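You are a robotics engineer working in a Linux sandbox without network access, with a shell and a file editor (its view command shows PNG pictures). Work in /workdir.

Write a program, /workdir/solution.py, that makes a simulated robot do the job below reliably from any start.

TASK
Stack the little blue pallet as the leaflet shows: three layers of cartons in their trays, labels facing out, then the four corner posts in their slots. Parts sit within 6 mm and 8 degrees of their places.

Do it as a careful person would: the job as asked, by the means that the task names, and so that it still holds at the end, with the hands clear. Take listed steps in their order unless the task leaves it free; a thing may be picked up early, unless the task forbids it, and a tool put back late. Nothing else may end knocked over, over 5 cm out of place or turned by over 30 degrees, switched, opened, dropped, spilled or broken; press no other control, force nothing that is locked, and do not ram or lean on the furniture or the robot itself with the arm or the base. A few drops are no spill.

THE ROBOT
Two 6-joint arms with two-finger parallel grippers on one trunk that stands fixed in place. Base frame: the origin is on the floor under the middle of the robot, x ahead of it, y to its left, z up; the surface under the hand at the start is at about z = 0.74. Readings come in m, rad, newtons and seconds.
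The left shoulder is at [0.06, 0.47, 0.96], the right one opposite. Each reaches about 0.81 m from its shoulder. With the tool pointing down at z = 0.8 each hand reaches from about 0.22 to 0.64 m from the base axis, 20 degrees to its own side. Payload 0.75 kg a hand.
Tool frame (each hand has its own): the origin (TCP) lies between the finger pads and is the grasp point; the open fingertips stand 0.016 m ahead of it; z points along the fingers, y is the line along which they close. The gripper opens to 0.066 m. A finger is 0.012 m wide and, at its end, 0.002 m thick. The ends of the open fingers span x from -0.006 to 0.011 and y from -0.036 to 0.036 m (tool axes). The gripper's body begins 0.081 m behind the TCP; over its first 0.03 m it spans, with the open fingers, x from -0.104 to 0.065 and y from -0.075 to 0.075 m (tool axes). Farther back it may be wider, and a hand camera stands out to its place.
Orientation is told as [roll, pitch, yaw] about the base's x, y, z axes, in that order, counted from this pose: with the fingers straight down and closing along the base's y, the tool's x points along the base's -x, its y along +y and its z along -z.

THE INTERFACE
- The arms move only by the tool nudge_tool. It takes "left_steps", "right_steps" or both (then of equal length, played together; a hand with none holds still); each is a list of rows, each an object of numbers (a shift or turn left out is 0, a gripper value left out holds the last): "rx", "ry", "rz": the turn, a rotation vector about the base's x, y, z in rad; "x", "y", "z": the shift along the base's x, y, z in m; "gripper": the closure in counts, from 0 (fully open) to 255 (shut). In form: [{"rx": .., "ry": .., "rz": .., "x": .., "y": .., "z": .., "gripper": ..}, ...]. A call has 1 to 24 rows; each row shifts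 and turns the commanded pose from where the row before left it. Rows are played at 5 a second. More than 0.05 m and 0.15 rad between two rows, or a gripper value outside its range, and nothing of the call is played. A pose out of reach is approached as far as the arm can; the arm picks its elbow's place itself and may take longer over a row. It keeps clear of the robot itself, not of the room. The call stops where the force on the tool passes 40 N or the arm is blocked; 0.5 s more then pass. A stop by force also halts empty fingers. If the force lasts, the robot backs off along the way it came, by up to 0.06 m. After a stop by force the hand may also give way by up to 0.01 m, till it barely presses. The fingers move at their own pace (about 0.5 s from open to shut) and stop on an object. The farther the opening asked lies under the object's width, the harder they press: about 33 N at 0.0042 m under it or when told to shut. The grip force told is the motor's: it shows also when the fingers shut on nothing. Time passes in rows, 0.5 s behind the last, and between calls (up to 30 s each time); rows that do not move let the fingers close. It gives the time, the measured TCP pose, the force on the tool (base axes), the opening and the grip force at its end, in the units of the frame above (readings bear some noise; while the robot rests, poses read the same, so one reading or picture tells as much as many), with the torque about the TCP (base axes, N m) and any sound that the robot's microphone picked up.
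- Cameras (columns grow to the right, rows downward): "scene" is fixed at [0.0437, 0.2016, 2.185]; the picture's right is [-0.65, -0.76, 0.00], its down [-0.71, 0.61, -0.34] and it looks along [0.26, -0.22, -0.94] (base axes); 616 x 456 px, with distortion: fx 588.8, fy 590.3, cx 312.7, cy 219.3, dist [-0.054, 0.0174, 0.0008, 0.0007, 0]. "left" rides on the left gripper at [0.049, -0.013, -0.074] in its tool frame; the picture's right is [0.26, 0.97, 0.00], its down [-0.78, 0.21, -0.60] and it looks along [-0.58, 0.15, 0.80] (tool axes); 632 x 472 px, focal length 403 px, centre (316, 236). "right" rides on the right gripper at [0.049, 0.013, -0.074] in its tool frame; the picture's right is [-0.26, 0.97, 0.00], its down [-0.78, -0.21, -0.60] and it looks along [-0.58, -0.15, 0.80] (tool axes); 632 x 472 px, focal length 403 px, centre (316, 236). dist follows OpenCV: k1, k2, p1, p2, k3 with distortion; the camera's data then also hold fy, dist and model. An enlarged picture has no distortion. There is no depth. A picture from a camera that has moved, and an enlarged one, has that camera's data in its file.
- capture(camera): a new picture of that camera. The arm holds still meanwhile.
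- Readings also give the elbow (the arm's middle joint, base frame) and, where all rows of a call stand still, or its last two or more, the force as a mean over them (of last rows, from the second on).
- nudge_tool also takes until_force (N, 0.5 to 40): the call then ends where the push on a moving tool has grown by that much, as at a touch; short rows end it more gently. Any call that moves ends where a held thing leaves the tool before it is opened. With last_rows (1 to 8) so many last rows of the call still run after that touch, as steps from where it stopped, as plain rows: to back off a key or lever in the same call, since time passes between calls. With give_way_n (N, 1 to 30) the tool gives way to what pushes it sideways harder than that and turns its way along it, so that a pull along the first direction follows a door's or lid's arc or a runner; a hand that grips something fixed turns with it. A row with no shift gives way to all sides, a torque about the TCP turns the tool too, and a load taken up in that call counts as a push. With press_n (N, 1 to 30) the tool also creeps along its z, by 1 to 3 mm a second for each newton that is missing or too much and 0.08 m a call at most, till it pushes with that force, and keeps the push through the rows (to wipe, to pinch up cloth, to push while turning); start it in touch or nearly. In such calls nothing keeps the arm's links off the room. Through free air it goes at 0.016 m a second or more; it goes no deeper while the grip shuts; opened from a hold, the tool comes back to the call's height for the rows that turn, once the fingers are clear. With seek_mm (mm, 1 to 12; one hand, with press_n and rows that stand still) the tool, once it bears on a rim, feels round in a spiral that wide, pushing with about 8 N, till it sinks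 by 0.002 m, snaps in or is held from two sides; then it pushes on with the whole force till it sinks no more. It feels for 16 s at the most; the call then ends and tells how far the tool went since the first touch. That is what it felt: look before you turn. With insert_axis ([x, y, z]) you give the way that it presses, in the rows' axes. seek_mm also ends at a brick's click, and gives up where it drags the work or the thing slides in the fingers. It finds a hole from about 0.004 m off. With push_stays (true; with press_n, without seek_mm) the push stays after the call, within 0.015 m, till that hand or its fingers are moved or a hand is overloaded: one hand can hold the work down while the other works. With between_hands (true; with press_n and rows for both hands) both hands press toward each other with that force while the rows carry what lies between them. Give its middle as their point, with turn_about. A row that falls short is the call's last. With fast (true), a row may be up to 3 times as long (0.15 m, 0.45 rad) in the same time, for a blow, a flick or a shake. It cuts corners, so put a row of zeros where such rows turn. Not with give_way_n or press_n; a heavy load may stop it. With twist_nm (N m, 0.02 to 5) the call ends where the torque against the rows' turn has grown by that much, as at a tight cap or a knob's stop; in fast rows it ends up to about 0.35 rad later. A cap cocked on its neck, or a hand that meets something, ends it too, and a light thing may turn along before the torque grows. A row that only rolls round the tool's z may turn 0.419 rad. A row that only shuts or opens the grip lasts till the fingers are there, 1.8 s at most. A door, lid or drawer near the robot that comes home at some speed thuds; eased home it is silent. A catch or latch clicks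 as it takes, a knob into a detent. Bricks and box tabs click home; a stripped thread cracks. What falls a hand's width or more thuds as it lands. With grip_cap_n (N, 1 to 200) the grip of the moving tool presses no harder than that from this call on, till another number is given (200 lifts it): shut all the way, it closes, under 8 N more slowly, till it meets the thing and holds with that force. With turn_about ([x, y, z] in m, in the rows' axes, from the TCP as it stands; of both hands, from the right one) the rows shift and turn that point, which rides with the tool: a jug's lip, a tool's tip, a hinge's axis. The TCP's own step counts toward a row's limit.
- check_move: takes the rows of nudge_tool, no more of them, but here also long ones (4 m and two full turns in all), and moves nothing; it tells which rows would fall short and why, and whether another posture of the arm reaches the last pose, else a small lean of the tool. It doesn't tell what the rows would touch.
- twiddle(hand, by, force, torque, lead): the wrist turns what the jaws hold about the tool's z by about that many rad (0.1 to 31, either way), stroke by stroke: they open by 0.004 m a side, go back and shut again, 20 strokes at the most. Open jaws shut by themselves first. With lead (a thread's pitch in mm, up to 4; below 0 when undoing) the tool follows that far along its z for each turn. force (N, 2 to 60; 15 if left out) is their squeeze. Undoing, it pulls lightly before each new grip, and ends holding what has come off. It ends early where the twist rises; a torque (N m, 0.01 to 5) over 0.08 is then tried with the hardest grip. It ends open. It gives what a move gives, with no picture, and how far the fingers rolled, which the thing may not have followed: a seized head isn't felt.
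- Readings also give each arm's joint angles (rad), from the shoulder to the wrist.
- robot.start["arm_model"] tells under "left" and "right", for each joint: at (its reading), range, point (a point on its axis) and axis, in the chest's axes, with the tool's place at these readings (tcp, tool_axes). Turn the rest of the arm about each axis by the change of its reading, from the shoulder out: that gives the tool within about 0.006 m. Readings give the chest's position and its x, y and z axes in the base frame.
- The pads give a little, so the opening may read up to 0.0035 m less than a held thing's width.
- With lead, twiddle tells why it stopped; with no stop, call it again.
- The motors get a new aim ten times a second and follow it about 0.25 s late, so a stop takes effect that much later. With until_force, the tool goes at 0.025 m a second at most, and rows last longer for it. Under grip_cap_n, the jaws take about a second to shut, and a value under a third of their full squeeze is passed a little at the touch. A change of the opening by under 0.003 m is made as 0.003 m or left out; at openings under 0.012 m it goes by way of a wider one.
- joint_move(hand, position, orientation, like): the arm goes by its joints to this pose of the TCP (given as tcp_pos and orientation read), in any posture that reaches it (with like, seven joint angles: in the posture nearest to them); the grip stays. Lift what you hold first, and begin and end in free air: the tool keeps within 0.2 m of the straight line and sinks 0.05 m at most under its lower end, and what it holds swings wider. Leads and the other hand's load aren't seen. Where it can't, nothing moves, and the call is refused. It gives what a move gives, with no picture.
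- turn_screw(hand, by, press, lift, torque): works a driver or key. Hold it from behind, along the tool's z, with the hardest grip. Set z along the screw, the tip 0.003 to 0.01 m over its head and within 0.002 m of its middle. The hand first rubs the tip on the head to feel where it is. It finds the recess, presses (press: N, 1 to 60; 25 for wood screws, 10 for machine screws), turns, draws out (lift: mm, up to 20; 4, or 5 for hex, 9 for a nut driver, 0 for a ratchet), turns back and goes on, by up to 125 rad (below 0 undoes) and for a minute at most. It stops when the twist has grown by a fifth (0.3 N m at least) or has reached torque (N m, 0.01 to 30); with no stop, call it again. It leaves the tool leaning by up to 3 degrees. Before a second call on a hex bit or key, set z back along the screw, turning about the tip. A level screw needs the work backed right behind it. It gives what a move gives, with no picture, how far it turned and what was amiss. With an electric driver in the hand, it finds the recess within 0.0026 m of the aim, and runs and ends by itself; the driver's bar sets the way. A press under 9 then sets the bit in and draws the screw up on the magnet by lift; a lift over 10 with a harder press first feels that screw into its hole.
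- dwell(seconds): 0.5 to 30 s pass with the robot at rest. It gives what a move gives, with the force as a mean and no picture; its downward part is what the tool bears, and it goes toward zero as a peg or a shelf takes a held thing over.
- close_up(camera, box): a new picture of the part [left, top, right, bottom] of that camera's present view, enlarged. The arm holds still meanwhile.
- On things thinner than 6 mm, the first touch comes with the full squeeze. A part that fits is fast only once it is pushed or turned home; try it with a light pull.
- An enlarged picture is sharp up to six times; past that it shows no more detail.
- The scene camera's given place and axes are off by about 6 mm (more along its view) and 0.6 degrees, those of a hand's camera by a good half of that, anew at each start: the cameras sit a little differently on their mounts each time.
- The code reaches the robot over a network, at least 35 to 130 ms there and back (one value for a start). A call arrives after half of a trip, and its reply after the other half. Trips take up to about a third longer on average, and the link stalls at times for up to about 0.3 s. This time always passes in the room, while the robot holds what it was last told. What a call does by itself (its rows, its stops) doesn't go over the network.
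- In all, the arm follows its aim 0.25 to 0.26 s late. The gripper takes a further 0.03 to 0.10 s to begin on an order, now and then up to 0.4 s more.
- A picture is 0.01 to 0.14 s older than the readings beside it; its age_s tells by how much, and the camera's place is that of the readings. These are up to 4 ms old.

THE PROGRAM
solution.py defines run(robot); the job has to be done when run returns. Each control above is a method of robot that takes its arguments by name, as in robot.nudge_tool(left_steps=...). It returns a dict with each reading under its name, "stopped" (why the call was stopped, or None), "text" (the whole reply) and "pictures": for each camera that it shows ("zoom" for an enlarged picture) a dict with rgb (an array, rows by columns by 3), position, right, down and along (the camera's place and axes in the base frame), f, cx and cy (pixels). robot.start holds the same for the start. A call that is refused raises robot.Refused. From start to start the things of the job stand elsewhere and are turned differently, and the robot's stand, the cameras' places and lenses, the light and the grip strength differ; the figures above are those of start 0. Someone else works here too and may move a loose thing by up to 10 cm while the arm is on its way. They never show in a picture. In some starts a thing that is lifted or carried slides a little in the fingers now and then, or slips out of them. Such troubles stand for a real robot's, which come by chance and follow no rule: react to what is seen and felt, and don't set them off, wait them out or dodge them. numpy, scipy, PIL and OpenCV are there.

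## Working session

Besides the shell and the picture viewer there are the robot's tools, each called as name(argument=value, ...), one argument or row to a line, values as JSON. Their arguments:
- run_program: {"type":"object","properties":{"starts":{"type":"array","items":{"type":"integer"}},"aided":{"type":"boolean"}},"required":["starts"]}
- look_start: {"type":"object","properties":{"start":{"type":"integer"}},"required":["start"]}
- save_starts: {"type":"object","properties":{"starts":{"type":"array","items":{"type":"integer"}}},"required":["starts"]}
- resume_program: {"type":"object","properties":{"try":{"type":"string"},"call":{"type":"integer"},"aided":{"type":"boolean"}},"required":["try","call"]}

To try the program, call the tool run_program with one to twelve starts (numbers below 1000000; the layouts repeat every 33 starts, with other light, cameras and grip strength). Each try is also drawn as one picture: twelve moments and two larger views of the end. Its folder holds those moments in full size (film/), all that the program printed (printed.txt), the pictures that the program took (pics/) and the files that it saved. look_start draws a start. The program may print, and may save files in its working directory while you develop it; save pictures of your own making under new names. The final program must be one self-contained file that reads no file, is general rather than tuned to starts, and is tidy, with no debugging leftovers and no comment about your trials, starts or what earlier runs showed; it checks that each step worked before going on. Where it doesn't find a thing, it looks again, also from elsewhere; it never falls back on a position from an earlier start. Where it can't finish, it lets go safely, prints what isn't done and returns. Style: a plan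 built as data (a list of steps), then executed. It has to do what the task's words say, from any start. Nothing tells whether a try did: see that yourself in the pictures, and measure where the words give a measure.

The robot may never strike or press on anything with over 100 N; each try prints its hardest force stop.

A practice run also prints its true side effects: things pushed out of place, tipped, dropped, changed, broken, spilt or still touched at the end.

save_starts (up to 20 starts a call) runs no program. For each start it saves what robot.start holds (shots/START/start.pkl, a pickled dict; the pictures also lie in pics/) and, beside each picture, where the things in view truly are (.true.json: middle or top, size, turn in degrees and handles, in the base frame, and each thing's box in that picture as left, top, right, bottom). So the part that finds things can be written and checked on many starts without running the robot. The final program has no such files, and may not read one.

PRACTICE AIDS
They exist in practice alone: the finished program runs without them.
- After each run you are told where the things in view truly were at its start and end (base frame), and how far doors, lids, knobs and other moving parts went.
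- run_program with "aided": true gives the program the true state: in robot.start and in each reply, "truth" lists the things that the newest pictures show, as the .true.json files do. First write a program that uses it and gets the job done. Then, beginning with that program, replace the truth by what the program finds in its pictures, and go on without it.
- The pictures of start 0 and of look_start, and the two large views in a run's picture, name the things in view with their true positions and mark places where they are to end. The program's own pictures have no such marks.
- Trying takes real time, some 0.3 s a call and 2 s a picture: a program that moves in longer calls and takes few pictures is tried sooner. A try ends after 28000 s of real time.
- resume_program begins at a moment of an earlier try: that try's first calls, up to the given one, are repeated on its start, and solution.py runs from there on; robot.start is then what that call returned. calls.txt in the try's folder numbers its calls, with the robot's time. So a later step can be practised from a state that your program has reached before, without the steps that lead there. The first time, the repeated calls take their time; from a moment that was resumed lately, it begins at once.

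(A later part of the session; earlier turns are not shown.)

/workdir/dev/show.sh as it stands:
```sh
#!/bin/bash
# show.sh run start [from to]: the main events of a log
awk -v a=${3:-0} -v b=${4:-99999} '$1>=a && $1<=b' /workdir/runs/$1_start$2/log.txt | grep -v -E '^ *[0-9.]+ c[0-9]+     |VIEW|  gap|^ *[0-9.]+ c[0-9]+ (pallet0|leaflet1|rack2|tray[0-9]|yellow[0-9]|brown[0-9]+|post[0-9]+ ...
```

run_program(
  starts=[33,68,103,138,176,213,248,282,318,355,393,427],
)

```text
start 33: the program ran to its end; ended at 748 s after 379 calls; force stops 0; side effects: none; picture: runs/019_start33/film.png
truly, at the start (base frame, m): model pallet middle [0.54, -0.07, 0.755], turned -82.0 degrees; layer tray middle [0.611, 0.117, 0.747], turned -87.0 degrees; small carton middle [0.345, -0.118, 0.76], turned -36.0 degrees; small carton middle [0.387, -0.233, 0.76], turned 163.0 degrees; small carton middle [0.519, 0.348, 0.76], turned 160.0 degrees; small carton middle [0.409, 0.369, 0.76], turned 113.0 degrees; layer tray middle [0.608, -0.282, 0.747], turned -97.0 degrees; small carton middle [0.757, -0.388, 0.76], turned -106.0 degrees; small carton middle [0.372, -0.463, 0.76], turned -20.0 degrees; small carton middle [0.479, -0.249, 0.76], turned 87.0 degrees; small carton middle [0.412, -0.362, 0.76], turned -136.0 degrees; layer tray middle [0.667, 0.344, 0.747], turned -92.0 degrees; small carton middle [0.462, 0.217, 0.76], turned -63.0 degrees; small carton middle [0.34, -0.021, 0.76], turned 6.0 degrees; small carton middle [0.462, 0.09, 0.76], turned -99.0 degrees; small carton middle [0.376, 0.085, 0.76], turned 115.0 degrees
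truly, at the end (base frame, m): model pallet middle [0.371, -0.09, 0.755], turned -81.0 degrees; layer tray middle [0.37, -0.09, 0.82], turned -81.0 degrees; small carton middle [0.519, 0.348, 0.76], turned 160.0 degrees; small carton middle [0.409, 0.369, 0.76], turned 113.0 degrees; layer tray middle [0.37, -0.09, 0.777], turned 9.0 degrees; small carton middle [0.757, -0.388, 0.76], turned -106.0 degrees; small carton middle [0.409, -0.061, 0.836], turned 99.0 degrees; small carton middle [0.331, -0.119, 0.836], turned -81.0 degrees; small carton middle [0.4, -0.129, 0.836], turned 9.0 degrees; layer tray middle [0.667, 0.344, 0.747], turned -92.0 degrees; small carton middle [0.462, 0.217, 0.76], turned -63.0 degrees; small carton middle [0.385, -0.043, 0.793], turned -171.0 degrees; small carton middle [0.462, 0.09, 0.76], turned -99.0 degrees; small carton middle [0.323, -0.075, 0.793], turned -81.0 degrees; corner post middle [0.622, -0.504, 0.832], turned -95.0 degrees; corner post middle [0.628, -0.445, 0.832], turned -5.0 degrees
Stopped because the yellow did not follow the hand. Not done: carton 4 of layer 2, tray 3, carton 1 of layer 3, carton 2 of layer 3, carton 3 of layer 3, carton 4 of layer 3, post 1, post 2, post 3, post 4, stand clear.
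worst 2.9 placed 9 | setbacks 8
real 741 s, cpu 87 s, 118 pictures

start 68: the program ran to its end; ended at 1554 s after 881 calls; force stops 3, the hardest at 49 N; side effects: pl carton10 is still touched; picture: runs/019_start68/film.png
truly, at the start (base frame, m): model pallet middle [0.458, -0.019, 0.755], turned -81.0 degrees; layer tray middle [0.576, 0.186, 0.747], turned -85.0 degrees; small carton middle [0.43, -0.183, 0.76], turned -95.0 degrees; small carton middle [0.338, -0.193, 0.76], turned -170.0 degrees; small carton middle [0.449, 0.43, 0.76], turned -149.0 degrees; small carton middle [0.303, 0.465, 0.76], turned -146.0 degrees; layer tray middle [0.564, -0.202, 0.747], turned -90.0 degrees; small carton middle [0.557, -0.459, 0.76], turned -179.0 degrees; small carton middle [0.373, -0.398, 0.76], turned 178.0 degrees; small carton middle [0.434, -0.295, 0.76], turned -88.0 degrees; small carton middle [0.317, -0.293, 0.76], turned 169.0 degrees; layer tray middle [0.633, 0.367, 0.747], turned -75.0 degrees; small carton middle [0.425, 0.141, 0.76], turned -108.0 degrees; small carton middle [0.394, 0.28, 0.76], turned 152.0 degrees; small carton middle [0.623, -0.024, 0.76], turned 122.0 degrees; small carton middle [0.336, 0.136, 0.76], turned -92.0 degrees
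truly, at the end (base frame, m): model pallet middle [0.371, -0.108, 0.755], turned -69.0 degrees; layer tray middle [0.375, -0.101, 0.82], turned -69.0 degrees; small carton middle [0.374, -0.283, 0.76], turned -1.0 degrees; small carton middle [0.451, -0.358, 0.76], turned 29.0 degrees; layer tray middle [0.373, -0.106, 0.777], turned 111.0 degrees; small carton middle [0.333, -0.577, 0.761], turned -60.0 degrees; small carton middle [0.407, -0.066, 0.836], turned 111.0 degrees; small carton middle [0.414, -0.134, 0.836], turned 20.0 degrees; small carton middle [0.342, -0.126, 0.836], turned -69.0 degrees; layer tray middle [0.498, -0.535, 0.747], turned 59.0 degrees; small carton middle [0.374, -0.434, 0.76], turned -60.0 degrees; small carton middle [0.503, -0.234, 0.76], turned -1.0 degrees; corner post middle [0.649, -0.388, 0.832], turned -83.0 degrees; corner post middle [0.459, -0.142, 0.834], turned -69.0 degrees; corner post middle [0.285, -0.067, 0.834], turned 111.0 degrees; corner post middle [0.334, -0.192, 0.834], turned -159.0 degrees
Stopped because no hand can take the part. Not done: carton 1 of layer 2, carton 2 of layer 2, carton 3 of layer 2, carton 4 of layer 2, tray 3, carton 1 of layer 3, carton 2 of layer 3, carton 3 of layer 3, carton 4 of layer 3, post 1, post 2, post 3, post 4, stand clear.
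worst 6.1 placed 11 | setbacks 12
real 1511 s, cpu 178 s, 255 pictures

start 103: the program ran to its end; ended at 2239 s after 1284 calls; force stops 0; side effects: none; picture: runs/019_start103/film.png
truly, at the start (base frame, m): model pallet middle [0.505, 0.077, 0.755], turned -90.0 degrees; layer tray middle [0.544, 0.282, 0.747], turned -85.0 degrees; small carton middle [0.639, 0.051, 0.76], turned 85.0 degrees; small carton middle [0.349, -0.207, 0.76], turned 138.0 degrees; small carton middle [0.661, 0.3, 0.76], turned 95.0 degrees; small carton middle [0.31, 0.356, 0.76], turned 64.0 degrees; layer tray middle [0.583, -0.133, 0.747], turned 26.0 degrees; small carton middle [0.698, -0.331, 0.76], turned 137.0 degrees; small carton middle [0.32, -0.39, 0.76], turned 151.0 degrees; small carton middle [0.388, -0.086, 0.76], turned -22.0 degrees; small carton middle [0.528, -0.438, 0.76], turned 177.0 degrees; layer tray middle [0.543, 0.546, 0.747], turned -144.0 degrees; small carton middle [0.421, 0.339, 0.76], turned -86.0 degrees; small carton middle [0.339, 0.488, 0.76], turned -66.0 degrees; small carton middle [0.334, 0.06, 0.76], turned 59.0 degrees; small carton middle [0.372, 0.172, 0.76], turned -73.0 degrees
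truly, at the end (base frame, m): model pallet middle [0.555, -0.216, 0.755], turned -16.0 degrees; layer tray middle [0.555, -0.217, 0.777], turned -16.0 degrees; small carton middle [0.52, -0.252, 0.793], turned -16.0 degrees; small carton middle [0.59, -0.248, 0.879], turned 74.0 degrees; small carton middle [0.588, -0.179, 0.879], turned 164.0 degrees; layer tray middle [0.556, -0.217, 0.82], turned -106.0 degrees; small carton middle [0.547, -0.172, 0.836], turned 166.0 degrees; small carton middle [0.506, -0.229, 0.836], turned -106.0 degrees; layer tray middle [0.555, -0.214, 0.863], turned 164.0 degrees; small carton middle [0.522, -0.248, 0.879], turned -16.0 degrees; small carton middle [0.518, -0.179, 0.879], turned -106.0 degrees; small carton middle [0.588, -0.18, 0.793], turned 164.0 degrees; small carton middle [0.518, -0.183, 0.793], turned -106.0 degrees; corner post middle [0.552, -0.454, 0.833], turned 175.0 degrees; corner post middle [0.599, -0.296, 0.834], turned -106.0 degrees; corner post middle [0.475, -0.26, 0.834], turned 164.0 degrees
Stopped because no hand can take the part. Not done: post 1, post 2, post 3, post 4, stand clear.
worst 4.4 placed 17 | setbacks 13
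real 2002 s, cpu 245 s, 408 pictures

start 138: the program ran to its end; ended at 688 s after 373 calls; force stops 0; side effects: none; picture: runs/019_start138/film.png
truly, at the start (base frame, m): model pallet middle [0.583, 0.018, 0.755], turned -81.0 degrees; layer tray middle [0.596, 0.233, 0.747], turned -94.0 degrees; small carton middle [0.404, -0.1, 0.76], turned -112.0 degrees; small carton middle [0.429, -0.214, 0.76], turned 112.0 degrees; small carton middle [0.453, 0.482, 0.76], turned 66.0 degrees; small carton middle [0.36, 0.459, 0.76], turned -99.0 degrees; layer tray middle [0.604, -0.17, 0.747], turned -96.0 degrees; small carton middle [0.46, -0.31, 0.76], turned -12.0 degrees; small carton middle [0.348, -0.404, 0.76], turned 170.0 degrees; small carton middle [0.76, -0.233, 0.76], turned -116.0 degrees; small carton middle [0.73, -0.412, 0.76], turned -158.0 degrees; layer tray middle [0.688, 0.413, 0.747], turned -92.0 degrees; small carton middle [0.496, 0.367, 0.76], turned 84.0 degrees; small carton middle [0.4, 0.019, 0.76], turned 137.0 degrees; small carton middle [0.471, 0.224, 0.76], turned -100.0 degrees; small carton middle [0.375, 0.18, 0.76], turned 156.0 degrees
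truly, at the end (base frame, m): model pallet middle [0.407, -0.132, 0.755], turned -106.0 degrees; layer tray middle [0.407, -0.131, 0.82], turned 164.0 degrees; small carton middle [0.372, -0.095, 0.793], turned -107.0 degrees; small carton middle [0.441, -0.094, 0.793], turned 164.0 degrees; small carton middle [0.453, 0.482, 0.76], turned 66.0 degrees; small carton middle [0.36, 0.459, 0.76], turned -99.0 degrees; layer tray middle [0.408, -0.13, 0.777], turned 73.0 degrees; small carton middle [0.359, -0.142, 0.836], turned -106.0 degrees; small carton middle [0.416, -0.181, 0.836], turned -17.0 degrees; small carton middle [0.76, -0.233, 0.76], turned -116.0 degrees; small carton middle [0.455, -0.121, 0.836], turned 73.0 degrees; layer tray middle [0.688, 0.413, 0.747], turned -92.0 degrees; small carton middle [0.496, 0.367, 0.76], turned 84.0 degrees; small carton middle [0.471, 0.224, 0.76], turned -100.0 degrees; small carton middle [0.373, -0.163, 0.793], turned -17.0 degrees; corner post middle [0.639, -0.346, 0.832], turned -75.0 degrees
Stopped because no hand can take the part. Not done: carton 4 of layer 2, tray 3, carton 1 of layer 3, carton 2 of layer 3, carton 3 of layer 3, carton 4 of layer 3, post 1, post 2, post 3, post 4, stand clear.
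worst 3.9 placed 9 | setbacks 8
real 749 s, cpu 117 s, 116 pictures

start 176: the program ran to its end; ended at 1364 s after 760 calls; force stops 0; side effects: none; picture: runs/019_start176/film.png
truly, at the start (base frame, m): model pallet middle [0.486, -0.014, 0.755], turned -94.0 degrees; layer tray middle [0.581, 0.172, 0.747], turned -92.0 degrees; small carton middle [0.638, -0.064, 0.76], turned 90.0 degrees; small carton middle [0.308, -0.079, 0.76], turned -77.0 degrees; small carton middle [0.424, 0.411, 0.76], turned -83.0 degrees; small carton middle [0.3, 0.369, 0.76], turned -70.0 degrees; layer tray middle [0.55, -0.218, 0.747], turned -90.0 degrees; small carton middle [0.477, -0.537, 0.76], turned -135.0 degrees; small carton middle [0.336, -0.331, 0.76], turned -169.0 degrees; small carton middle [0.414, -0.206, 0.76], turned 20.0 degrees; small carton middle [0.686, -0.317, 0.76], turned -151.0 degrees; layer tray middle [0.644, 0.399, 0.747], turned -130.0 degrees; small carton middle [0.404, 0.259, 0.76], turned -129.0 degrees; small carton middle [0.305, 0.223, 0.76], turned -82.0 degrees; small carton middle [0.44, 0.133, 0.76], turned -90.0 degrees; small carton middle [0.352, 0.111, 0.76], turned 88.0 degrees
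truly, at the end (base frame, m): model pallet middle [0.351, -0.076, 0.755], turned -94.0 degrees; layer tray middle [0.351, -0.075, 0.82], turned -94.0 degrees; small carton middle [0.311, -0.047, 0.879], turned -94.0 degrees; small carton middle [0.309, -0.05, 0.793], turned -94.0 degrees; small carton middle [0.326, -0.116, 0.879], turned -4.0 degrees; small carton middle [0.392, -0.1, 0.879], turned 86.0 degrees; layer tray middle [0.35, -0.076, 0.777], turned -4.0 degrees; small carton middle [0.307, -0.096, 0.836], turned -94.0 degrees; small carton middle [0.33, -0.03, 0.836], turned 176.0 degrees; layer tray middle [0.352, -0.075, 0.863], turned 176.0 degrees; small carton middle [0.378, -0.034, 0.879], turned 176.0 degrees; small carton middle [0.325, -0.117, 0.793], turned -4.0 degrees; corner post middle [0.421, -0.016, 0.834], turned -4.0 degrees; corner post middle [0.282, -0.136, 0.834], turned 176.0 degrees; corner post middle [0.29, -0.007, 0.834], turned 86.0 degrees; corner post middle [0.412, -0.145, 0.834], turned -94.0 degrees
The pallet is stacked.
worst 4.3 placed 19 | setbacks 0
real 1369 s, cpu 155 s, 223 pictures

start 213: the program ran to its end; ended at 1713 s after 1002 calls; force stops 0; side effects: none; picture: runs/019_start213/film.png
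truly, at the start (base frame, m): model pallet middle [0.591, 0.029, 0.755], turned -103.0 degrees; layer tray middle [0.589, 0.224, 0.747], turned -91.0 degrees; small carton middle [0.455, -0.211, 0.76], turned 66.0 degrees; small carton middle [0.349, -0.151, 0.76], turned -27.0 degrees; small carton middle [0.514, 0.479, 0.76], turned 37.0 degrees; small carton middle [0.398, 0.476, 0.76], turned -73.0 degrees; layer tray middle [0.579, -0.169, 0.747], turned 0.0 degrees; small carton middle [0.466, -0.336, 0.76], turned 135.0 degrees; small carton middle [0.417, -0.449, 0.76], turned 167.0 degrees; small carton middle [0.351, -0.346, 0.76], turned -77.0 degrees; small carton middle [0.351, -0.247, 0.76], turned -20.0 degrees; layer tray middle [0.711, 0.452, 0.747], turned -174.0 degrees; small carton middle [0.426, 0.196, 0.76], turned -144.0 degrees; small carton middle [0.41, 0.367, 0.76], turned -27.0 degrees; small carton middle [0.357, -0.046, 0.76], turned 171.0 degrees; small carton middle [0.369, 0.059, 0.76], turned 3.0 degrees
truly, at the end (base frame, m): model pallet middle [0.391, -0.137, 0.755], turned -101.0 degrees; layer tray middle [0.391, -0.135, 0.82], turned 169.0 degrees; small carton middle [0.355, -0.104, 0.793], turned -101.0 degrees; small carton middle [0.361, -0.174, 0.879], turned -11.0 degrees; small carton middle [0.432, -0.165, 0.879], turned 79.0 degrees; layer tray middle [0.392, -0.137, 0.777], turned 79.0 degrees; small carton middle [0.377, -0.087, 0.836], turned 169.0 degrees; small carton middle [0.343, -0.15, 0.836], turned -101.0 degrees; layer tray middle [0.391, -0.136, 0.863], turned -101.0 degrees; small carton middle [0.354, -0.103, 0.879], turned -101.0 degrees; small carton middle [0.422, -0.097, 0.879], turned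 169.0 degrees; small carton middle [0.422, -0.097, 0.793], turned 169.0 degrees; corner post middle [0.467, -0.086, 0.834], turned -11.0 degrees; corner post middle [0.315, -0.187, 0.834], turned 169.0 degrees; corner post middle [0.34, -0.06, 0.834], turned 79.0 degrees; corner post middle [0.442, -0.213, 0.834], turned -103.0 degrees
The pallet is stacked.
worst 3.8 placed 19 | setbacks 11
real 1672 s, cpu 187 s, 284 pictures

start 248: the program ran to its end; ended at 363 s after 177 calls; force stops 0; side effects: none; picture: runs/019_start248/film.png
truly, at the start (base frame, m): model pallet middle [0.552, 0.069, 0.755], turned -178.0 degrees; layer tray middle [0.56, 0.281, 0.747], turned -105.0 degrees; small carton middle [0.412, -0.083, 0.76], turned -82.0 degrees; small carton middle [0.335, -0.071, 0.76], turned -96.0 degrees; small carton middle [0.315, 0.148, 0.76], turned -175.0 degrees; small carton middle [0.315, 0.492, 0.76], turned 164.0 degrees; layer tray middle [0.546, -0.126, 0.747], turned -92.0 degrees; small carton middle [0.686, -0.229, 0.76], turned 123.0 degrees; small carton middle [0.357, -0.374, 0.76], turned -119.0 degrees; small carton middle [0.421, -0.239, 0.76], turned -90.0 degrees; small carton middle [0.321, -0.203, 0.76], turned -106.0 degrees; layer tray middle [0.566, 0.533, 0.747], turned 115.0 degrees; small carton middle [0.381, 0.371, 0.76], turned -75.0 degrees; small carton middle [0.285, 0.343, 0.76], turned 103.0 degrees; small carton middle [0.356, 0.035, 0.76], turned -153.0 degrees; small carton middle [0.378, 0.254, 0.76], turned 116.0 degrees
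truly, at the end (base frame, m): model pallet middle [0.529, 0.029, 0.755], turned -176.0 degrees; layer tray middle [0.56, 0.281, 0.747], turned -105.0 degrees; small carton middle [0.342, -0.577, 0.76], turned -60.0 degrees; small carton middle [0.539, -0.178, 0.76], turned 60.0 degrees; small carton middle [0.315, 0.148, 0.76], turned -175.0 degrees; small carton middle [0.315, 0.492, 0.76], turned 164.0 degrees; layer tray middle [0.541, -0.476, 0.747], turned 90.0 degrees; small carton middle [0.686, -0.229, 0.76], turned 123.0 degrees; small carton middle [0.357, -0.374, 0.76], turned -119.0 degrees; small carton middle [0.421, -0.239, 0.76], turned -90.0 degrees; small carton middle [0.315, -0.252, 0.76], turned 90.0 degrees; layer tray middle [0.566, 0.533, 0.747], turned 115.0 degrees; small carton middle [0.381, 0.371, 0.76], turned -75.0 degrees; small carton middle [0.285, 0.343, 0.76], turned 103.0 degrees; small carton middle [0.391, -0.503, 0.76], turned 120.0 degrees; small carton middle [0.378, 0.254, 0.76], turned 116.0 degrees
Stopped because the pallet did not follow the hand. Not done: draw the pallet within reach, tray 1, carton 1 of layer 1, carton 2 of layer 1, carton 3 of layer 1, carton 4 of layer 1, tray 2, carton 1 of layer 2, carton 2 of layer 2, carton 3 of layer 2, carton 4 of layer 2, tray 3, carton 1 of layer 3, carton 2 of layer 3, carton 3 of layer 3, carton 4 of layer 3, post 1, post 2, post 3, post 4, stand clear.
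worst  placed 0 | setbacks 8
real 381 s, cpu 65 s, 52 pictures

start 282: the program ran to its end; ended at 2549 s after 1419 calls; force stops 5, the hardest at 51 N; side effects: none; picture: runs/019_start282/film.png
truly, at the start (base frame, m): model pallet middle [0.524, 0.081, 0.755], turned -87.0 degrees; layer tray middle [0.551, 0.289, 0.747], turned -77.0 degrees; small carton middle [0.428, -0.068, 0.76], turned -81.0 degrees; small carton middle [0.345, -0.048, 0.76], turned 60.0 degrees; small carton middle [0.323, 0.535, 0.76], turned 92.0 degrees; small carton middle [0.356, 0.441, 0.76], turned 175.0 degrees; layer tray middle [0.577, -0.121, 0.747], turned 140.0 degrees; small carton middle [0.716, -0.306, 0.76], turned 106.0 degrees; small carton middle [0.306, -0.192, 0.76], turned -107.0 degrees; small carton middle [0.525, -0.442, 0.76], turned -122.0 degrees; small carton middle [0.402, -0.202, 0.76], turned 124.0 degrees; layer tray middle [0.539, 0.534, 0.747], turned 160.0 degrees; small carton middle [0.395, 0.344, 0.76], turned -97.0 degrees; small carton middle [0.312, 0.351, 0.76], turned 68.0 degrees; small carton middle [0.373, 0.187, 0.76], turned -12.0 degrees; small carton middle [0.347, 0.066, 0.76], turned 10.0 degrees
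truly, at the end (base frame, m): model pallet middle [0.372, -0.084, 0.755], turned -74.0 degrees; layer tray middle [0.372, -0.085, 0.82], turned -74.0 degrees; small carton middle [0.325, -0.073, 0.793], turned -74.0 degrees; small carton middle [0.363, -0.131, 0.793], turned 16.0 degrees; small carton middle [0.61, -0.592, 0.76], turned -36.0 degrees; small carton middle [0.458, -0.499, 0.76], turned -173.0 degrees; layer tray middle [0.372, -0.084, 0.777], turned 106.0 degrees; small carton middle [0.432, -0.448, 0.762], turned -2.0 degrees; small carton middle [0.581, -0.304, 0.76], turned -150.0 degrees; small carton middle [0.505, -0.228, 0.76], turned -120.0 degrees; small carton middle [0.504, -0.379, 0.76], turned 120.0 degrees; layer tray middle [0.432, -0.584, 0.782], turned 5.0 degrees; small carton middle [0.381, -0.354, 0.76], turned 180.0 degrees; small carton middle [0.381, -0.253, 0.76], turned 0.0 degrees; small carton middle [0.382, -0.036, 0.793], turned -163.0 degrees; corner post middle [0.506, -0.718, 0.833], turned -92.0 degrees
Stopped because no hand can take the part. Not done: tray 1, carton 1 of layer 1, carton 2 of layer 1, carton 3 of layer 1, carton 4 of layer 1, tray 2, carton 1 of layer 2, carton 2 of layer 2, carton 3 of layer 2, carton 4 of layer 2, tray 3, carton 1 of layer 3, carton 2 of layer 3, carton 3 of layer 3, carton 4 of layer 3, post 1, post 2, post 3, post 4, stand clear.
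worst 4.5 placed 7 | setbacks 15
real 2259 s, cpu 299 s, 403 pictures

start 318: the program ran to its end; ended at 2546 s after 1388 calls; force stops 1, the hardest at 46 N; side effects: none; picture: runs/019_start318/film.png
truly, at the start (base frame, m): model pallet middle [0.513, 0.037, 0.755], turned 88.0 degrees; layer tray middle [0.628, 0.232, 0.747], turned -80.0 degrees; small carton middle [0.661, 0.064, 0.76], turned 96.0 degrees; small carton middle [0.329, -0.056, 0.76], turned -105.0 degrees; small carton middle [0.429, 0.505, 0.76], turned 84.0 degrees; small carton middle [0.347, 0.509, 0.76], turned 75.0 degrees; layer tray middle [0.588, -0.146, 0.747], turned -89.0 degrees; small carton middle [0.338, -0.178, 0.76], turned -86.0 degrees; small carton middle [0.427, -0.372, 0.76], turned 171.0 degrees; small carton middle [0.436, -0.273, 0.76], turned -14.0 degrees; small carton middle [0.533, -0.5, 0.76], turned -59.0 degrees; layer tray middle [0.642, 0.475, 0.747], turned -17.0 degrees; small carton middle [0.445, 0.392, 0.76], turned -125.0 degrees; small carton middle [0.324, 0.092, 0.76], turned 81.0 degrees; small carton middle [0.475, 0.223, 0.76], turned -73.0 degrees; small carton middle [0.356, 0.208, 0.76], turned -89.0 degrees
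truly, at the end (base frame, m): model pallet middle [0.404, -0.118, 0.755], turned 95.0 degrees; layer tray middle [0.401, -0.122, 0.82], turned 94.0 degrees; small carton middle [0.451, -0.135, 0.793], turned 95.0 degrees; small carton middle [0.36, -0.099, 0.793], turned -85.0 degrees; small carton middle [0.561, -0.223, 0.76], turned -150.0 degrees; small carton middle [0.461, -0.298, 0.76], turned -120.0 degrees; layer tray middle [0.404, -0.118, 0.777], turned -175.0 degrees; small carton middle [0.31, 0.029, 0.76], turned 90.0 degrees; small carton middle [0.384, 0.052, 0.76], turned 90.0 degrees; small carton middle [0.639, -0.496, 0.76], turned 91.0 degrees; small carton middle [0.564, -0.497, 0.76], turned 91.0 degrees; layer tray middle [0.39, -0.548, 0.747], turned 60.0 degrees; small carton middle [0.438, -0.422, 0.76], turned 150.0 degrees; small carton middle [0.424, -0.073, 0.793], turned -174.0 degrees; small carton middle [0.361, -0.3, 0.76], turned -120.0 degrees; small carton middle [0.385, -0.162, 0.793], turned 5.0 degrees
Stopped because the stack does not show where it should be. Not done: tray 2, carton 1 of layer 2, carton 2 of layer 2, carton 3 of layer 2, carton 4 of layer 2, tray 3, carton 1 of layer 3, carton 2 of layer 3, carton 3 of layer 3, carton 4 of layer 3, post 1, post 2, post 3, post 4, stand clear.
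worst 3.4 placed 5 | setbacks 11
real 2175 s, cpu 293 s, 389 pictures

start 355: the program ran to its end; ended at 1360 s after 773 calls; force stops 0; side effects: none; picture: runs/019_start355/film.png
truly, at the start (base frame, m): model pallet middle [0.522, -0.019, 0.755], turned -77.0 degrees; layer tray middle [0.57, 0.209, 0.747], turned -102.0 degrees; small carton middle [0.399, -0.194, 0.76], turned -95.0 degrees; small carton middle [0.362, -0.097, 0.76], turned -1.0 degrees; small carton middle [0.429, 0.417, 0.76], turned -122.0 degrees; small carton middle [0.319, 0.384, 0.76], turned -179.0 degrees; layer tray middle [0.61, -0.208, 0.747], turned -91.0 degrees; small carton middle [0.746, -0.272, 0.76], turned -128.0 degrees; small carton middle [0.635, -0.476, 0.76], turned -26.0 degrees; small carton middle [0.434, -0.548, 0.76], turned 164.0 degrees; small carton middle [0.338, -0.341, 0.76], turned -134.0 degrees; layer tray middle [0.658, 0.459, 0.747], turned -87.0 degrees; small carton middle [0.429, 0.177, 0.76], turned -88.0 degrees; small carton middle [0.308, 0.137, 0.76], turned -120.0 degrees; small carton middle [0.389, 0.298, 0.76], turned 128.0 degrees; small carton middle [0.303, -0.01, 0.76], turned -104.0 degrees
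truly, at the end (base frame, m): model pallet middle [0.356, -0.12, 0.755], turned -93.0 degrees; layer tray middle [0.349, -0.114, 0.835], turned 88.0 degrees; small carton middle [0.333, -0.161, 0.793], turned -3.0 degrees; small carton middle [0.359, -0.276, 0.76], turned -60.0 degrees; small carton middle [0.385, -0.452, 0.76], turned -90.0 degrees; layer tray middle [0.356, -0.119, 0.777], turned 177.0 degrees; small carton middle [0.334, 0.072, 0.76], turned 60.0 degrees; small carton middle [0.635, -0.426, 0.76], turned 120.0 degrees; small carton middle [0.386, -0.577, 0.76], turned 90.0 degrees; small carton middle [0.608, -0.301, 0.76], turned -60.0 degrees; layer tray middle [0.535, -0.552, 0.747], turned 90.0 degrees; small carton middle [0.484, -0.251, 0.76], turned 0.0 degrees; small carton middle [0.533, -0.177, 0.76], turned 0.0 degrees; small carton middle [0.398, -0.142, 0.793], turned 88.0 degrees; corner post middle [0.535, -0.402, 0.832], turned -80.0 degrees; corner post middle [0.284, -0.181, 0.834], turned 177.0 degrees
Stopped because no hand can take the part. Not done: tray 2, carton 1 of layer 2, carton 2 of layer 2, carton 3 of layer 2, carton 4 of layer 2, tray 3, carton 1 of layer 3, carton 2 of layer 3, carton 3 of layer 3, carton 4 of layer 3, post 1, post 2, post 3, post 4, stand clear.
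worst  placed 0 | setbacks 9
real 1366 s, cpu 163 s, 209 pictures

start 393: the program ran to its end; ended at 1203 s after 660 calls; force stops 0; side effects: none; picture: runs/019_start393/film.png
truly, at the start (base frame, m): model pallet middle [0.487, 0.08, 0.755], turned -88.0 degrees; layer tray middle [0.598, 0.277, 0.747], turned -82.0 degrees; small carton middle [0.32, 0.135, 0.76], turned 3.0 degrees; small carton middle [0.313, 0.027, 0.76], turned 74.0 degrees; small carton middle [0.386, 0.493, 0.76], turned -90.0 degrees; small carton middle [0.312, 0.496, 0.76], turned 103.0 degrees; layer tray middle [0.596, -0.13, 0.747], turned -165.0 degrees; small carton middle [0.407, -0.405, 0.76], turned -6.0 degrees; small carton middle [0.606, -0.427, 0.76], turned 141.0 degrees; small carton middle [0.437, -0.262, 0.76], turned -155.0 degrees; small carton middle [0.386, -0.139, 0.76], turned 0.0 degrees; layer tray middle [0.582, 0.483, 0.747], turned -50.0 degrees; small carton middle [0.42, 0.364, 0.76], turned -96.0 degrees; small carton middle [0.319, 0.388, 0.76], turned 94.0 degrees; small carton middle [0.653, 0.081, 0.76], turned 82.0 degrees; small carton middle [0.325, 0.251, 0.76], turned 99.0 degrees
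truly, at the end (base frame, m): model pallet middle [0.345, -0.079, 0.755], turned -70.0 degrees; layer tray middle [0.345, -0.078, 0.82], turned 110.0 degrees; small carton middle [0.354, -0.029, 0.793], turned -160.0 degrees; small carton middle [0.338, -0.126, 0.879], turned 19.0 degrees; small carton middle [0.394, -0.085, 0.879], turned 109.0 degrees; layer tray middle [0.346, -0.078, 0.777], turned 110.0 degrees; small carton middle [0.378, -0.041, 0.836], turned 109.0 degrees; small carton middle [0.308, -0.046, 0.836], turned -161.0 degrees; layer tray middle [0.345, -0.078, 0.863], turned -70.0 degrees; small carton middle [0.298, -0.071, 0.879], turned -70.0 degrees; small carton middle [0.352, -0.029, 0.879], turned -161.0 degrees; small carton middle [0.298, -0.069, 0.793], turned -70.0 degrees; corner post middle [0.385, 0.004, 0.834], turned 20.0 degrees; corner post middle [0.306, -0.162, 0.834], turned -160.0 degrees; corner post middle [0.263, -0.04, 0.834], turned 110.0 degrees; corner post middle [0.428, -0.119, 0.834], turned -70.0 degrees
The pallet is stacked.
worst 3.5 placed 19 | setbacks 2
real 1222 s, cpu 131 s, 185 pictures

start 427: the program ran to its end; ended at 1257 s after 729 calls; force stops 0; side effects: none; picture: runs/019_start427/film.png
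truly, at the start (base frame, m): model pallet middle [0.489, 0.086, 0.755], turned -91.0 degrees; layer tray middle [0.519, 0.34, 0.747], turned 89.0 degrees; small carton middle [0.41, -0.104, 0.76], turned -87.0 degrees; small carton middle [0.312, -0.161, 0.76], turned -155.0 degrees; small carton middle [0.366, 0.523, 0.76], turned 3.0 degrees; small carton middle [0.332, 0.449, 0.76], turned -8.0 degrees; layer tray middle [0.574, -0.127, 0.747], turned -86.0 degrees; small carton middle [0.482, -0.274, 0.76], turned -65.0 degrees; small carton middle [0.417, -0.451, 0.76], turned -48.0 degrees; small carton middle [0.323, 0.059, 0.76], turned -10.0 degrees; small carton middle [0.419, -0.36, 0.76], turned 0.0 degrees; layer tray middle [0.603, 0.543, 0.747], turned -100.0 degrees; small carton middle [0.661, 0.196, 0.76], turned 68.0 degrees; small carton middle [0.327, 0.309, 0.76], turned -73.0 degrees; small carton middle [0.413, 0.218, 0.76], turned 6.0 degrees; small carton middle [0.313, 0.187, 0.76], turned 103.0 degrees
truly, at the end (base frame, m): model pallet middle [0.359, -0.102, 0.755], turned -93.0 degrees; layer tray middle [0.359, -0.103, 0.82], turned 88.0 degrees; small carton middle [0.335, -0.144, 0.879], turned -2.0 degrees; small carton middle [0.383, -0.06, 0.879], turned 178.0 degrees; layer tray middle [0.359, -0.103, 0.777], turned 178.0 degrees; layer tray middle [0.359, -0.102, 0.863], turned 88.0 degrees; small carton middle [0.401, -0.125, 0.879], turned 89.0 degrees; small carton middle [0.317, -0.077, 0.879], turned -92.0 degrees; corner post middle [0.427, -0.041, 0.834], turned -3.0 degrees; corner post middle [0.421, -0.17, 0.834], turned -93.0 degrees; corner post middle [0.297, -0.034, 0.834], turned 87.0 degrees; corner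 post middle [0.29, -0.164, 0.834], turned 177.0 degrees; folded blue t-shirt middle [0.465, 0.935, 0.792], turned -90.0 degrees
The pallet is stacked.
worst 4.0 placed 19 | setbacks 3
real 1266 s, cpu 135 s, 205 pictures
```

```bash
cd /workdir; for s in 33 248; do echo == $s; W=110 dev/show.sh 019 $s | grep -E "DRAG|SETBACK|LOSE" | head -9; done; awk '$1>=478 && $1<=700' runs/019_start33/log.txt | grep -E "yellow9|VIEW|DRAG|SETB" | grep -A8 -m1 "DRAG r" | cut -c1-120;  grep -A14 -m1 "DRAG r" runs/019_start248/log.txt | grep -E "pallet|VIEW|DRAG|SETB" | cut -c1-120
```

```text
== 33
 103.9 c49 LOSE brown16
 154.1 c75 DRAG right pallet0 [544.92 -69.22] [-182.83  -21.77] tilt 15
 175.4 c84 DRAGGED [392.8  -85.91]
 175.4 c84 DRAG right pallet0 [392.8  -85.91] [-30.64  -5.52] tilt 0
 189.7 c92 DRAGGED [374.73 -88.27]
 536.5 c293 DRAG right yellow7 [ 760.19 -387.76] [-139.07   50.62] tilt 50
 557.7 c301 LOSE yellow7
 557.7 c301 SETBACK the yellow did not follow the hand
 561.5 c304 DRAG right yellow7 [ 759.97 -387.79] [-139.07   50.62] tilt 50
== 248
 242.6 c112 DRAG right pallet0 [545.15  66.62] [-196.29 -161.73] tilt 40
 254.7 c117 SETBACK a pose is out of the right arm's reach
 257.5 c120 DRAG right pallet0 [545.19  66.54] [-196.33 -161.65] tilt 40
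 264.7 c124 SETBACK a pose is out of the right arm's reach
 268.0 c127 DRAG right pallet0 [547.68  67.78] [-198.84 -162.88] tilt 40
 275.2 c131 SETBACK a pose is out of the right arm's reach
 278.0 c134 DRAG right pallet0 [548.68  67.52] [-199.82 -162.56] tilt 40
 285.3 c138 SETBACK a pose is out of the right arm's reach
 287.9 c141 DRAG right pallet0 [552.53  68.73] [-203.7  -163.73] tilt 40
 536.5 c293 DRAG right yellow7 [ 760.19 -387.76] [-139.07   50.62] tilt 50
 542.9 c295 VIEW 89 cam right
 557.7 c301 VIEW 90 cam right
 557.7 c301 SETBACK the yellow did not follow the hand
 561.5 c303 VIEW 91 cam right
 561.5 c303     yellow9   ok sh 0.74 su 0.29 L 585 chi  0.5 [ 0.02  0.21  0.06 -0.02  0.01 -0.04]
 561.5 c303   stack tray3[-0.3  0.4 -0.1] yellow9[-22.3  43.1  -0.2] yellow8[ 22.9 -42.7  -0.4] yellow6[-43.1 -22.9  -0.
 561.5 c304 VIEW 92 cam scene
 561.5 c304     yellow9   ok sh 1.00 su 1.00 L 178 chi  0.0 [-0.01  0.01  0.   -0.   -0.   -0.01]
 242.6 c112 DRAG right pallet0 [545.15  66.62] [-196.29 -161.73] tilt 40
 250.9 c115 VIEW 36 cam right
 250.9 c115     pallet0   ok sh 0.82 su 0.44 L 1147 chi  2.6 [ 0.34 -0.79 -0.11 -0.09 -0.05 -0.04]
 254.7 c117 SETBACK a pose is out of the right arm's reach
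 257.5 c120 VIEW 37 cam scene
 257.5 c120     pallet0   ok sh 0.91 su 0.75 L 982 chi  1.6 [ 0.22  0.08  0.12 -0.01  0.06 -0.03]
```

```bash
cd /workdir && for s in 68 103 282 318 355; do echo == $s; W=130 dev/show.sh 019 $s | grep -E "STEP|SETBACK|LOSE|STOPPED" | sed -E 's/ c[0-9]+ / /; s/STEP //; s/carton ([1-4]) of layer /c\1L/; s/SETBACK /!/; s/: stopped in row.*//; s/STOPPED.*/STOP/' | awk '{$1=int($1); printf "%s; ",$0}' | cut -c1-1500; echo; done
```

```text
== 68
0 find the parts; 71 draw the pallet within reach; 152 tray 1; 187 c1L1; 232 c2L1; 270 c3L1; 303 c4L1; 379 tray 2; 421 c1L2; 459 c2L2; 490 c3L2; 528 c4L2; 588 tray 3; 668 c1L3; 711 c2L3; 758 STOP; 758 !the right arm was stopped; 758 LOSE brown16; 817 c3L3; 897 c4L3; 975 post 1; 1018 post 2; 1034 !the post cannot be lined up with its slot; 1098 post 3; 1175 c2L2; 1204 tray 2; 1356 STOP; 1356 !the right arm was stopped; 1356 LOSE yellow8; 1361 c1L2; 1529 STOP; 1529 !the right arm was stopped; 1541 STOP; 1541 !the right arm was stopped; 1544 !no hand can take the part; 1544 !no hand can take the part; 1544 !no hand can take the part; 1544 !no hand can take the part; 1544 !no hand can take the part; 1544 !no hand can take the part; 1554 STOP; 1554 !the right arm was stopped; 

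== 103
0 find the parts; 76 draw the pallet within reach; 214 LOSE pallet0; 214 !the pallet did not follow the hand; 234 LOSE brown15; 234 tray 1; 274 c1L1; 314 c2L1; 364 c3L1; 407 c4L1; 480 tray 2; 525 c1L2; 557 c2L2; 593 c3L2; 634 c4L2; 700 tray 3; 753 c1L3; 784 c2L3; 819 c3L3; 858 c4L3; 922 post 1; 962 post 2; 1003 post 3; 1036 c1L2; 1184 LOSE pallet0; 1184 LOSE brown16; 1201 LOSE rack2; 1357 tray 2; 1492 !the fingers did not close on the tray; 1503 c1L2; 1540 c2L2; 1582 c3L2; 1624 c4L2; 1685 LOSE post19; 1685 !the post is not where it should be; 1852 tray 3; 1863 !the fingers do not get round the tray; 1878 !the fingers do not get round the tray; 1926 c1L3; 1965 c2L3; 2011 c3L3; 2043 c4L3; 2080 post 1; 2086 LOSE post21; 2086 !the post is not where it should be; 2209 !no hand can take the part; 2222 !no hand can take the part; 2225 !no hand can take the part; 2227 !no hand can take the part; 2229 !no hand can take the part; 2231 !no hand can take the part; 2233 !no hand can take the part; 

== 282
0 find the parts; 76 draw the pallet within reach; 278 LOSE pallet0; 278 !the pallet did not follow the hand; 298 tray 1; 328 c1L1; 367 c2L1; 406 c3L1; 448 c4L1; 483 tray 2; 518 c1L2; 559 c2L2; 598 c3L2; 636 c4L2; 712 tray 3; 746 c1L3; 766 !the stack does not show where it should be; 823 c2L3; 903 c3L3; 949 c4L3; 1054 post 1; 1126 c2L3; 1162 tray 3; 1300 c1L3; 1337 c2L3; 1382 c4L1; 1565 !the right arm finds no clear way; 1663 tray 2; 1700 c1L2; 1738 c2L2; 1768 c3L2; 1819 c4L2; 1871 tray 3; 1916 c1L3; 1953 c2L3; 1991 LOSE rack2; 1991 c3L3; 2033 c4L3; 2081 tray 2; 2219 STOP; 2219 !the right arm was stopped; 2232 STOP; 2232 !the right arm was stopped; 2240 STOP; 2240 !the right arm was stopped; 2260 LOSE tray5; 2260 !the tray is not where it should be; 2271 tray 1; 2271 LOSE brown15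; 2277 LOSE brown10; 2277 LOSE rack2; 2531 STOP; 2531 !the right arm was stopped; 2537 STOP; 2537 !the right arm was stopped; 2537 !no hand can take the part; 2537 !no hand can take the part; 2537 !no hand can take the part; 2537 !no hand can take the part; 2537 !no hand can take the part; 2537 !no hand can take the part; 2544 LOSE yellow9; 

== 318
0 find the parts; 67 draw the pallet within reach; 223 tray 1; 298 c1L1; 337 c2L1; 373 c3L1; 400 !a pose is out of the left arm's reach; 457 c4L1; 473 STOP; 473 !the left arm was stopped; 571 tray 2; 591 !the stack does not show where it should be; 674 c1L2; 709 c2L2; 755 c3L2; 785 c4L2; 825 tray 3; 871 c1L3; 909 c2L3; 985 c3L3; 1075 c4L3; 1162 c4L1; 1492 tray 2; 1539 c1L2; 1580 c2L2; 1617 c3L2; 1653 c4L2; 1693 tray 3; 1725 c1L3; 1800 c2L3; 1835 tray 2; 2046 c1L2; 2075 c4L1; 2176 tray 2; 2195 !the stack does not show where it should be; 2239 !the stack does not show where it should be; 2284 !the stack does not show where it should be; 2331 !the stack does not show where it should be; 2376 !the stack does not show where it should be; 2421 !the stack does not show where it should be; 2466 !the stack does not show where it should be; 2514 !the stack does not show where it should be; 2538 LOSE tray4; 

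== 355
0 find the parts; 82 draw the pallet within reach; 211 LOSE tray3; 211 tray 1; 238 c1L1; 266 c2L1; 301 c3L1; 338 c4L1; 380 tray 2; 471 c1L2; 499 c2L2; 543 c3L2; 586 c4L2; 649 tray 3; 739 c1L3; 776 c2L3; 809 c3L3; 885 c4L3; 961 post 1; 1003 post 2; 1037 tray 2; 1316 LOSE pallet0; 1316 !the tray has slid too far in the fingers; 1319 !no hand can take the part; 1322 !no hand can take the part; 1322 !no hand can take the part; 1322 !no hand can take the part; 1322 !no hand can take the part; 1322 !no hand can take the part; 1322 !no hand can take the part; 1360 STOP; 1360 !the right arm was stopped; 
```

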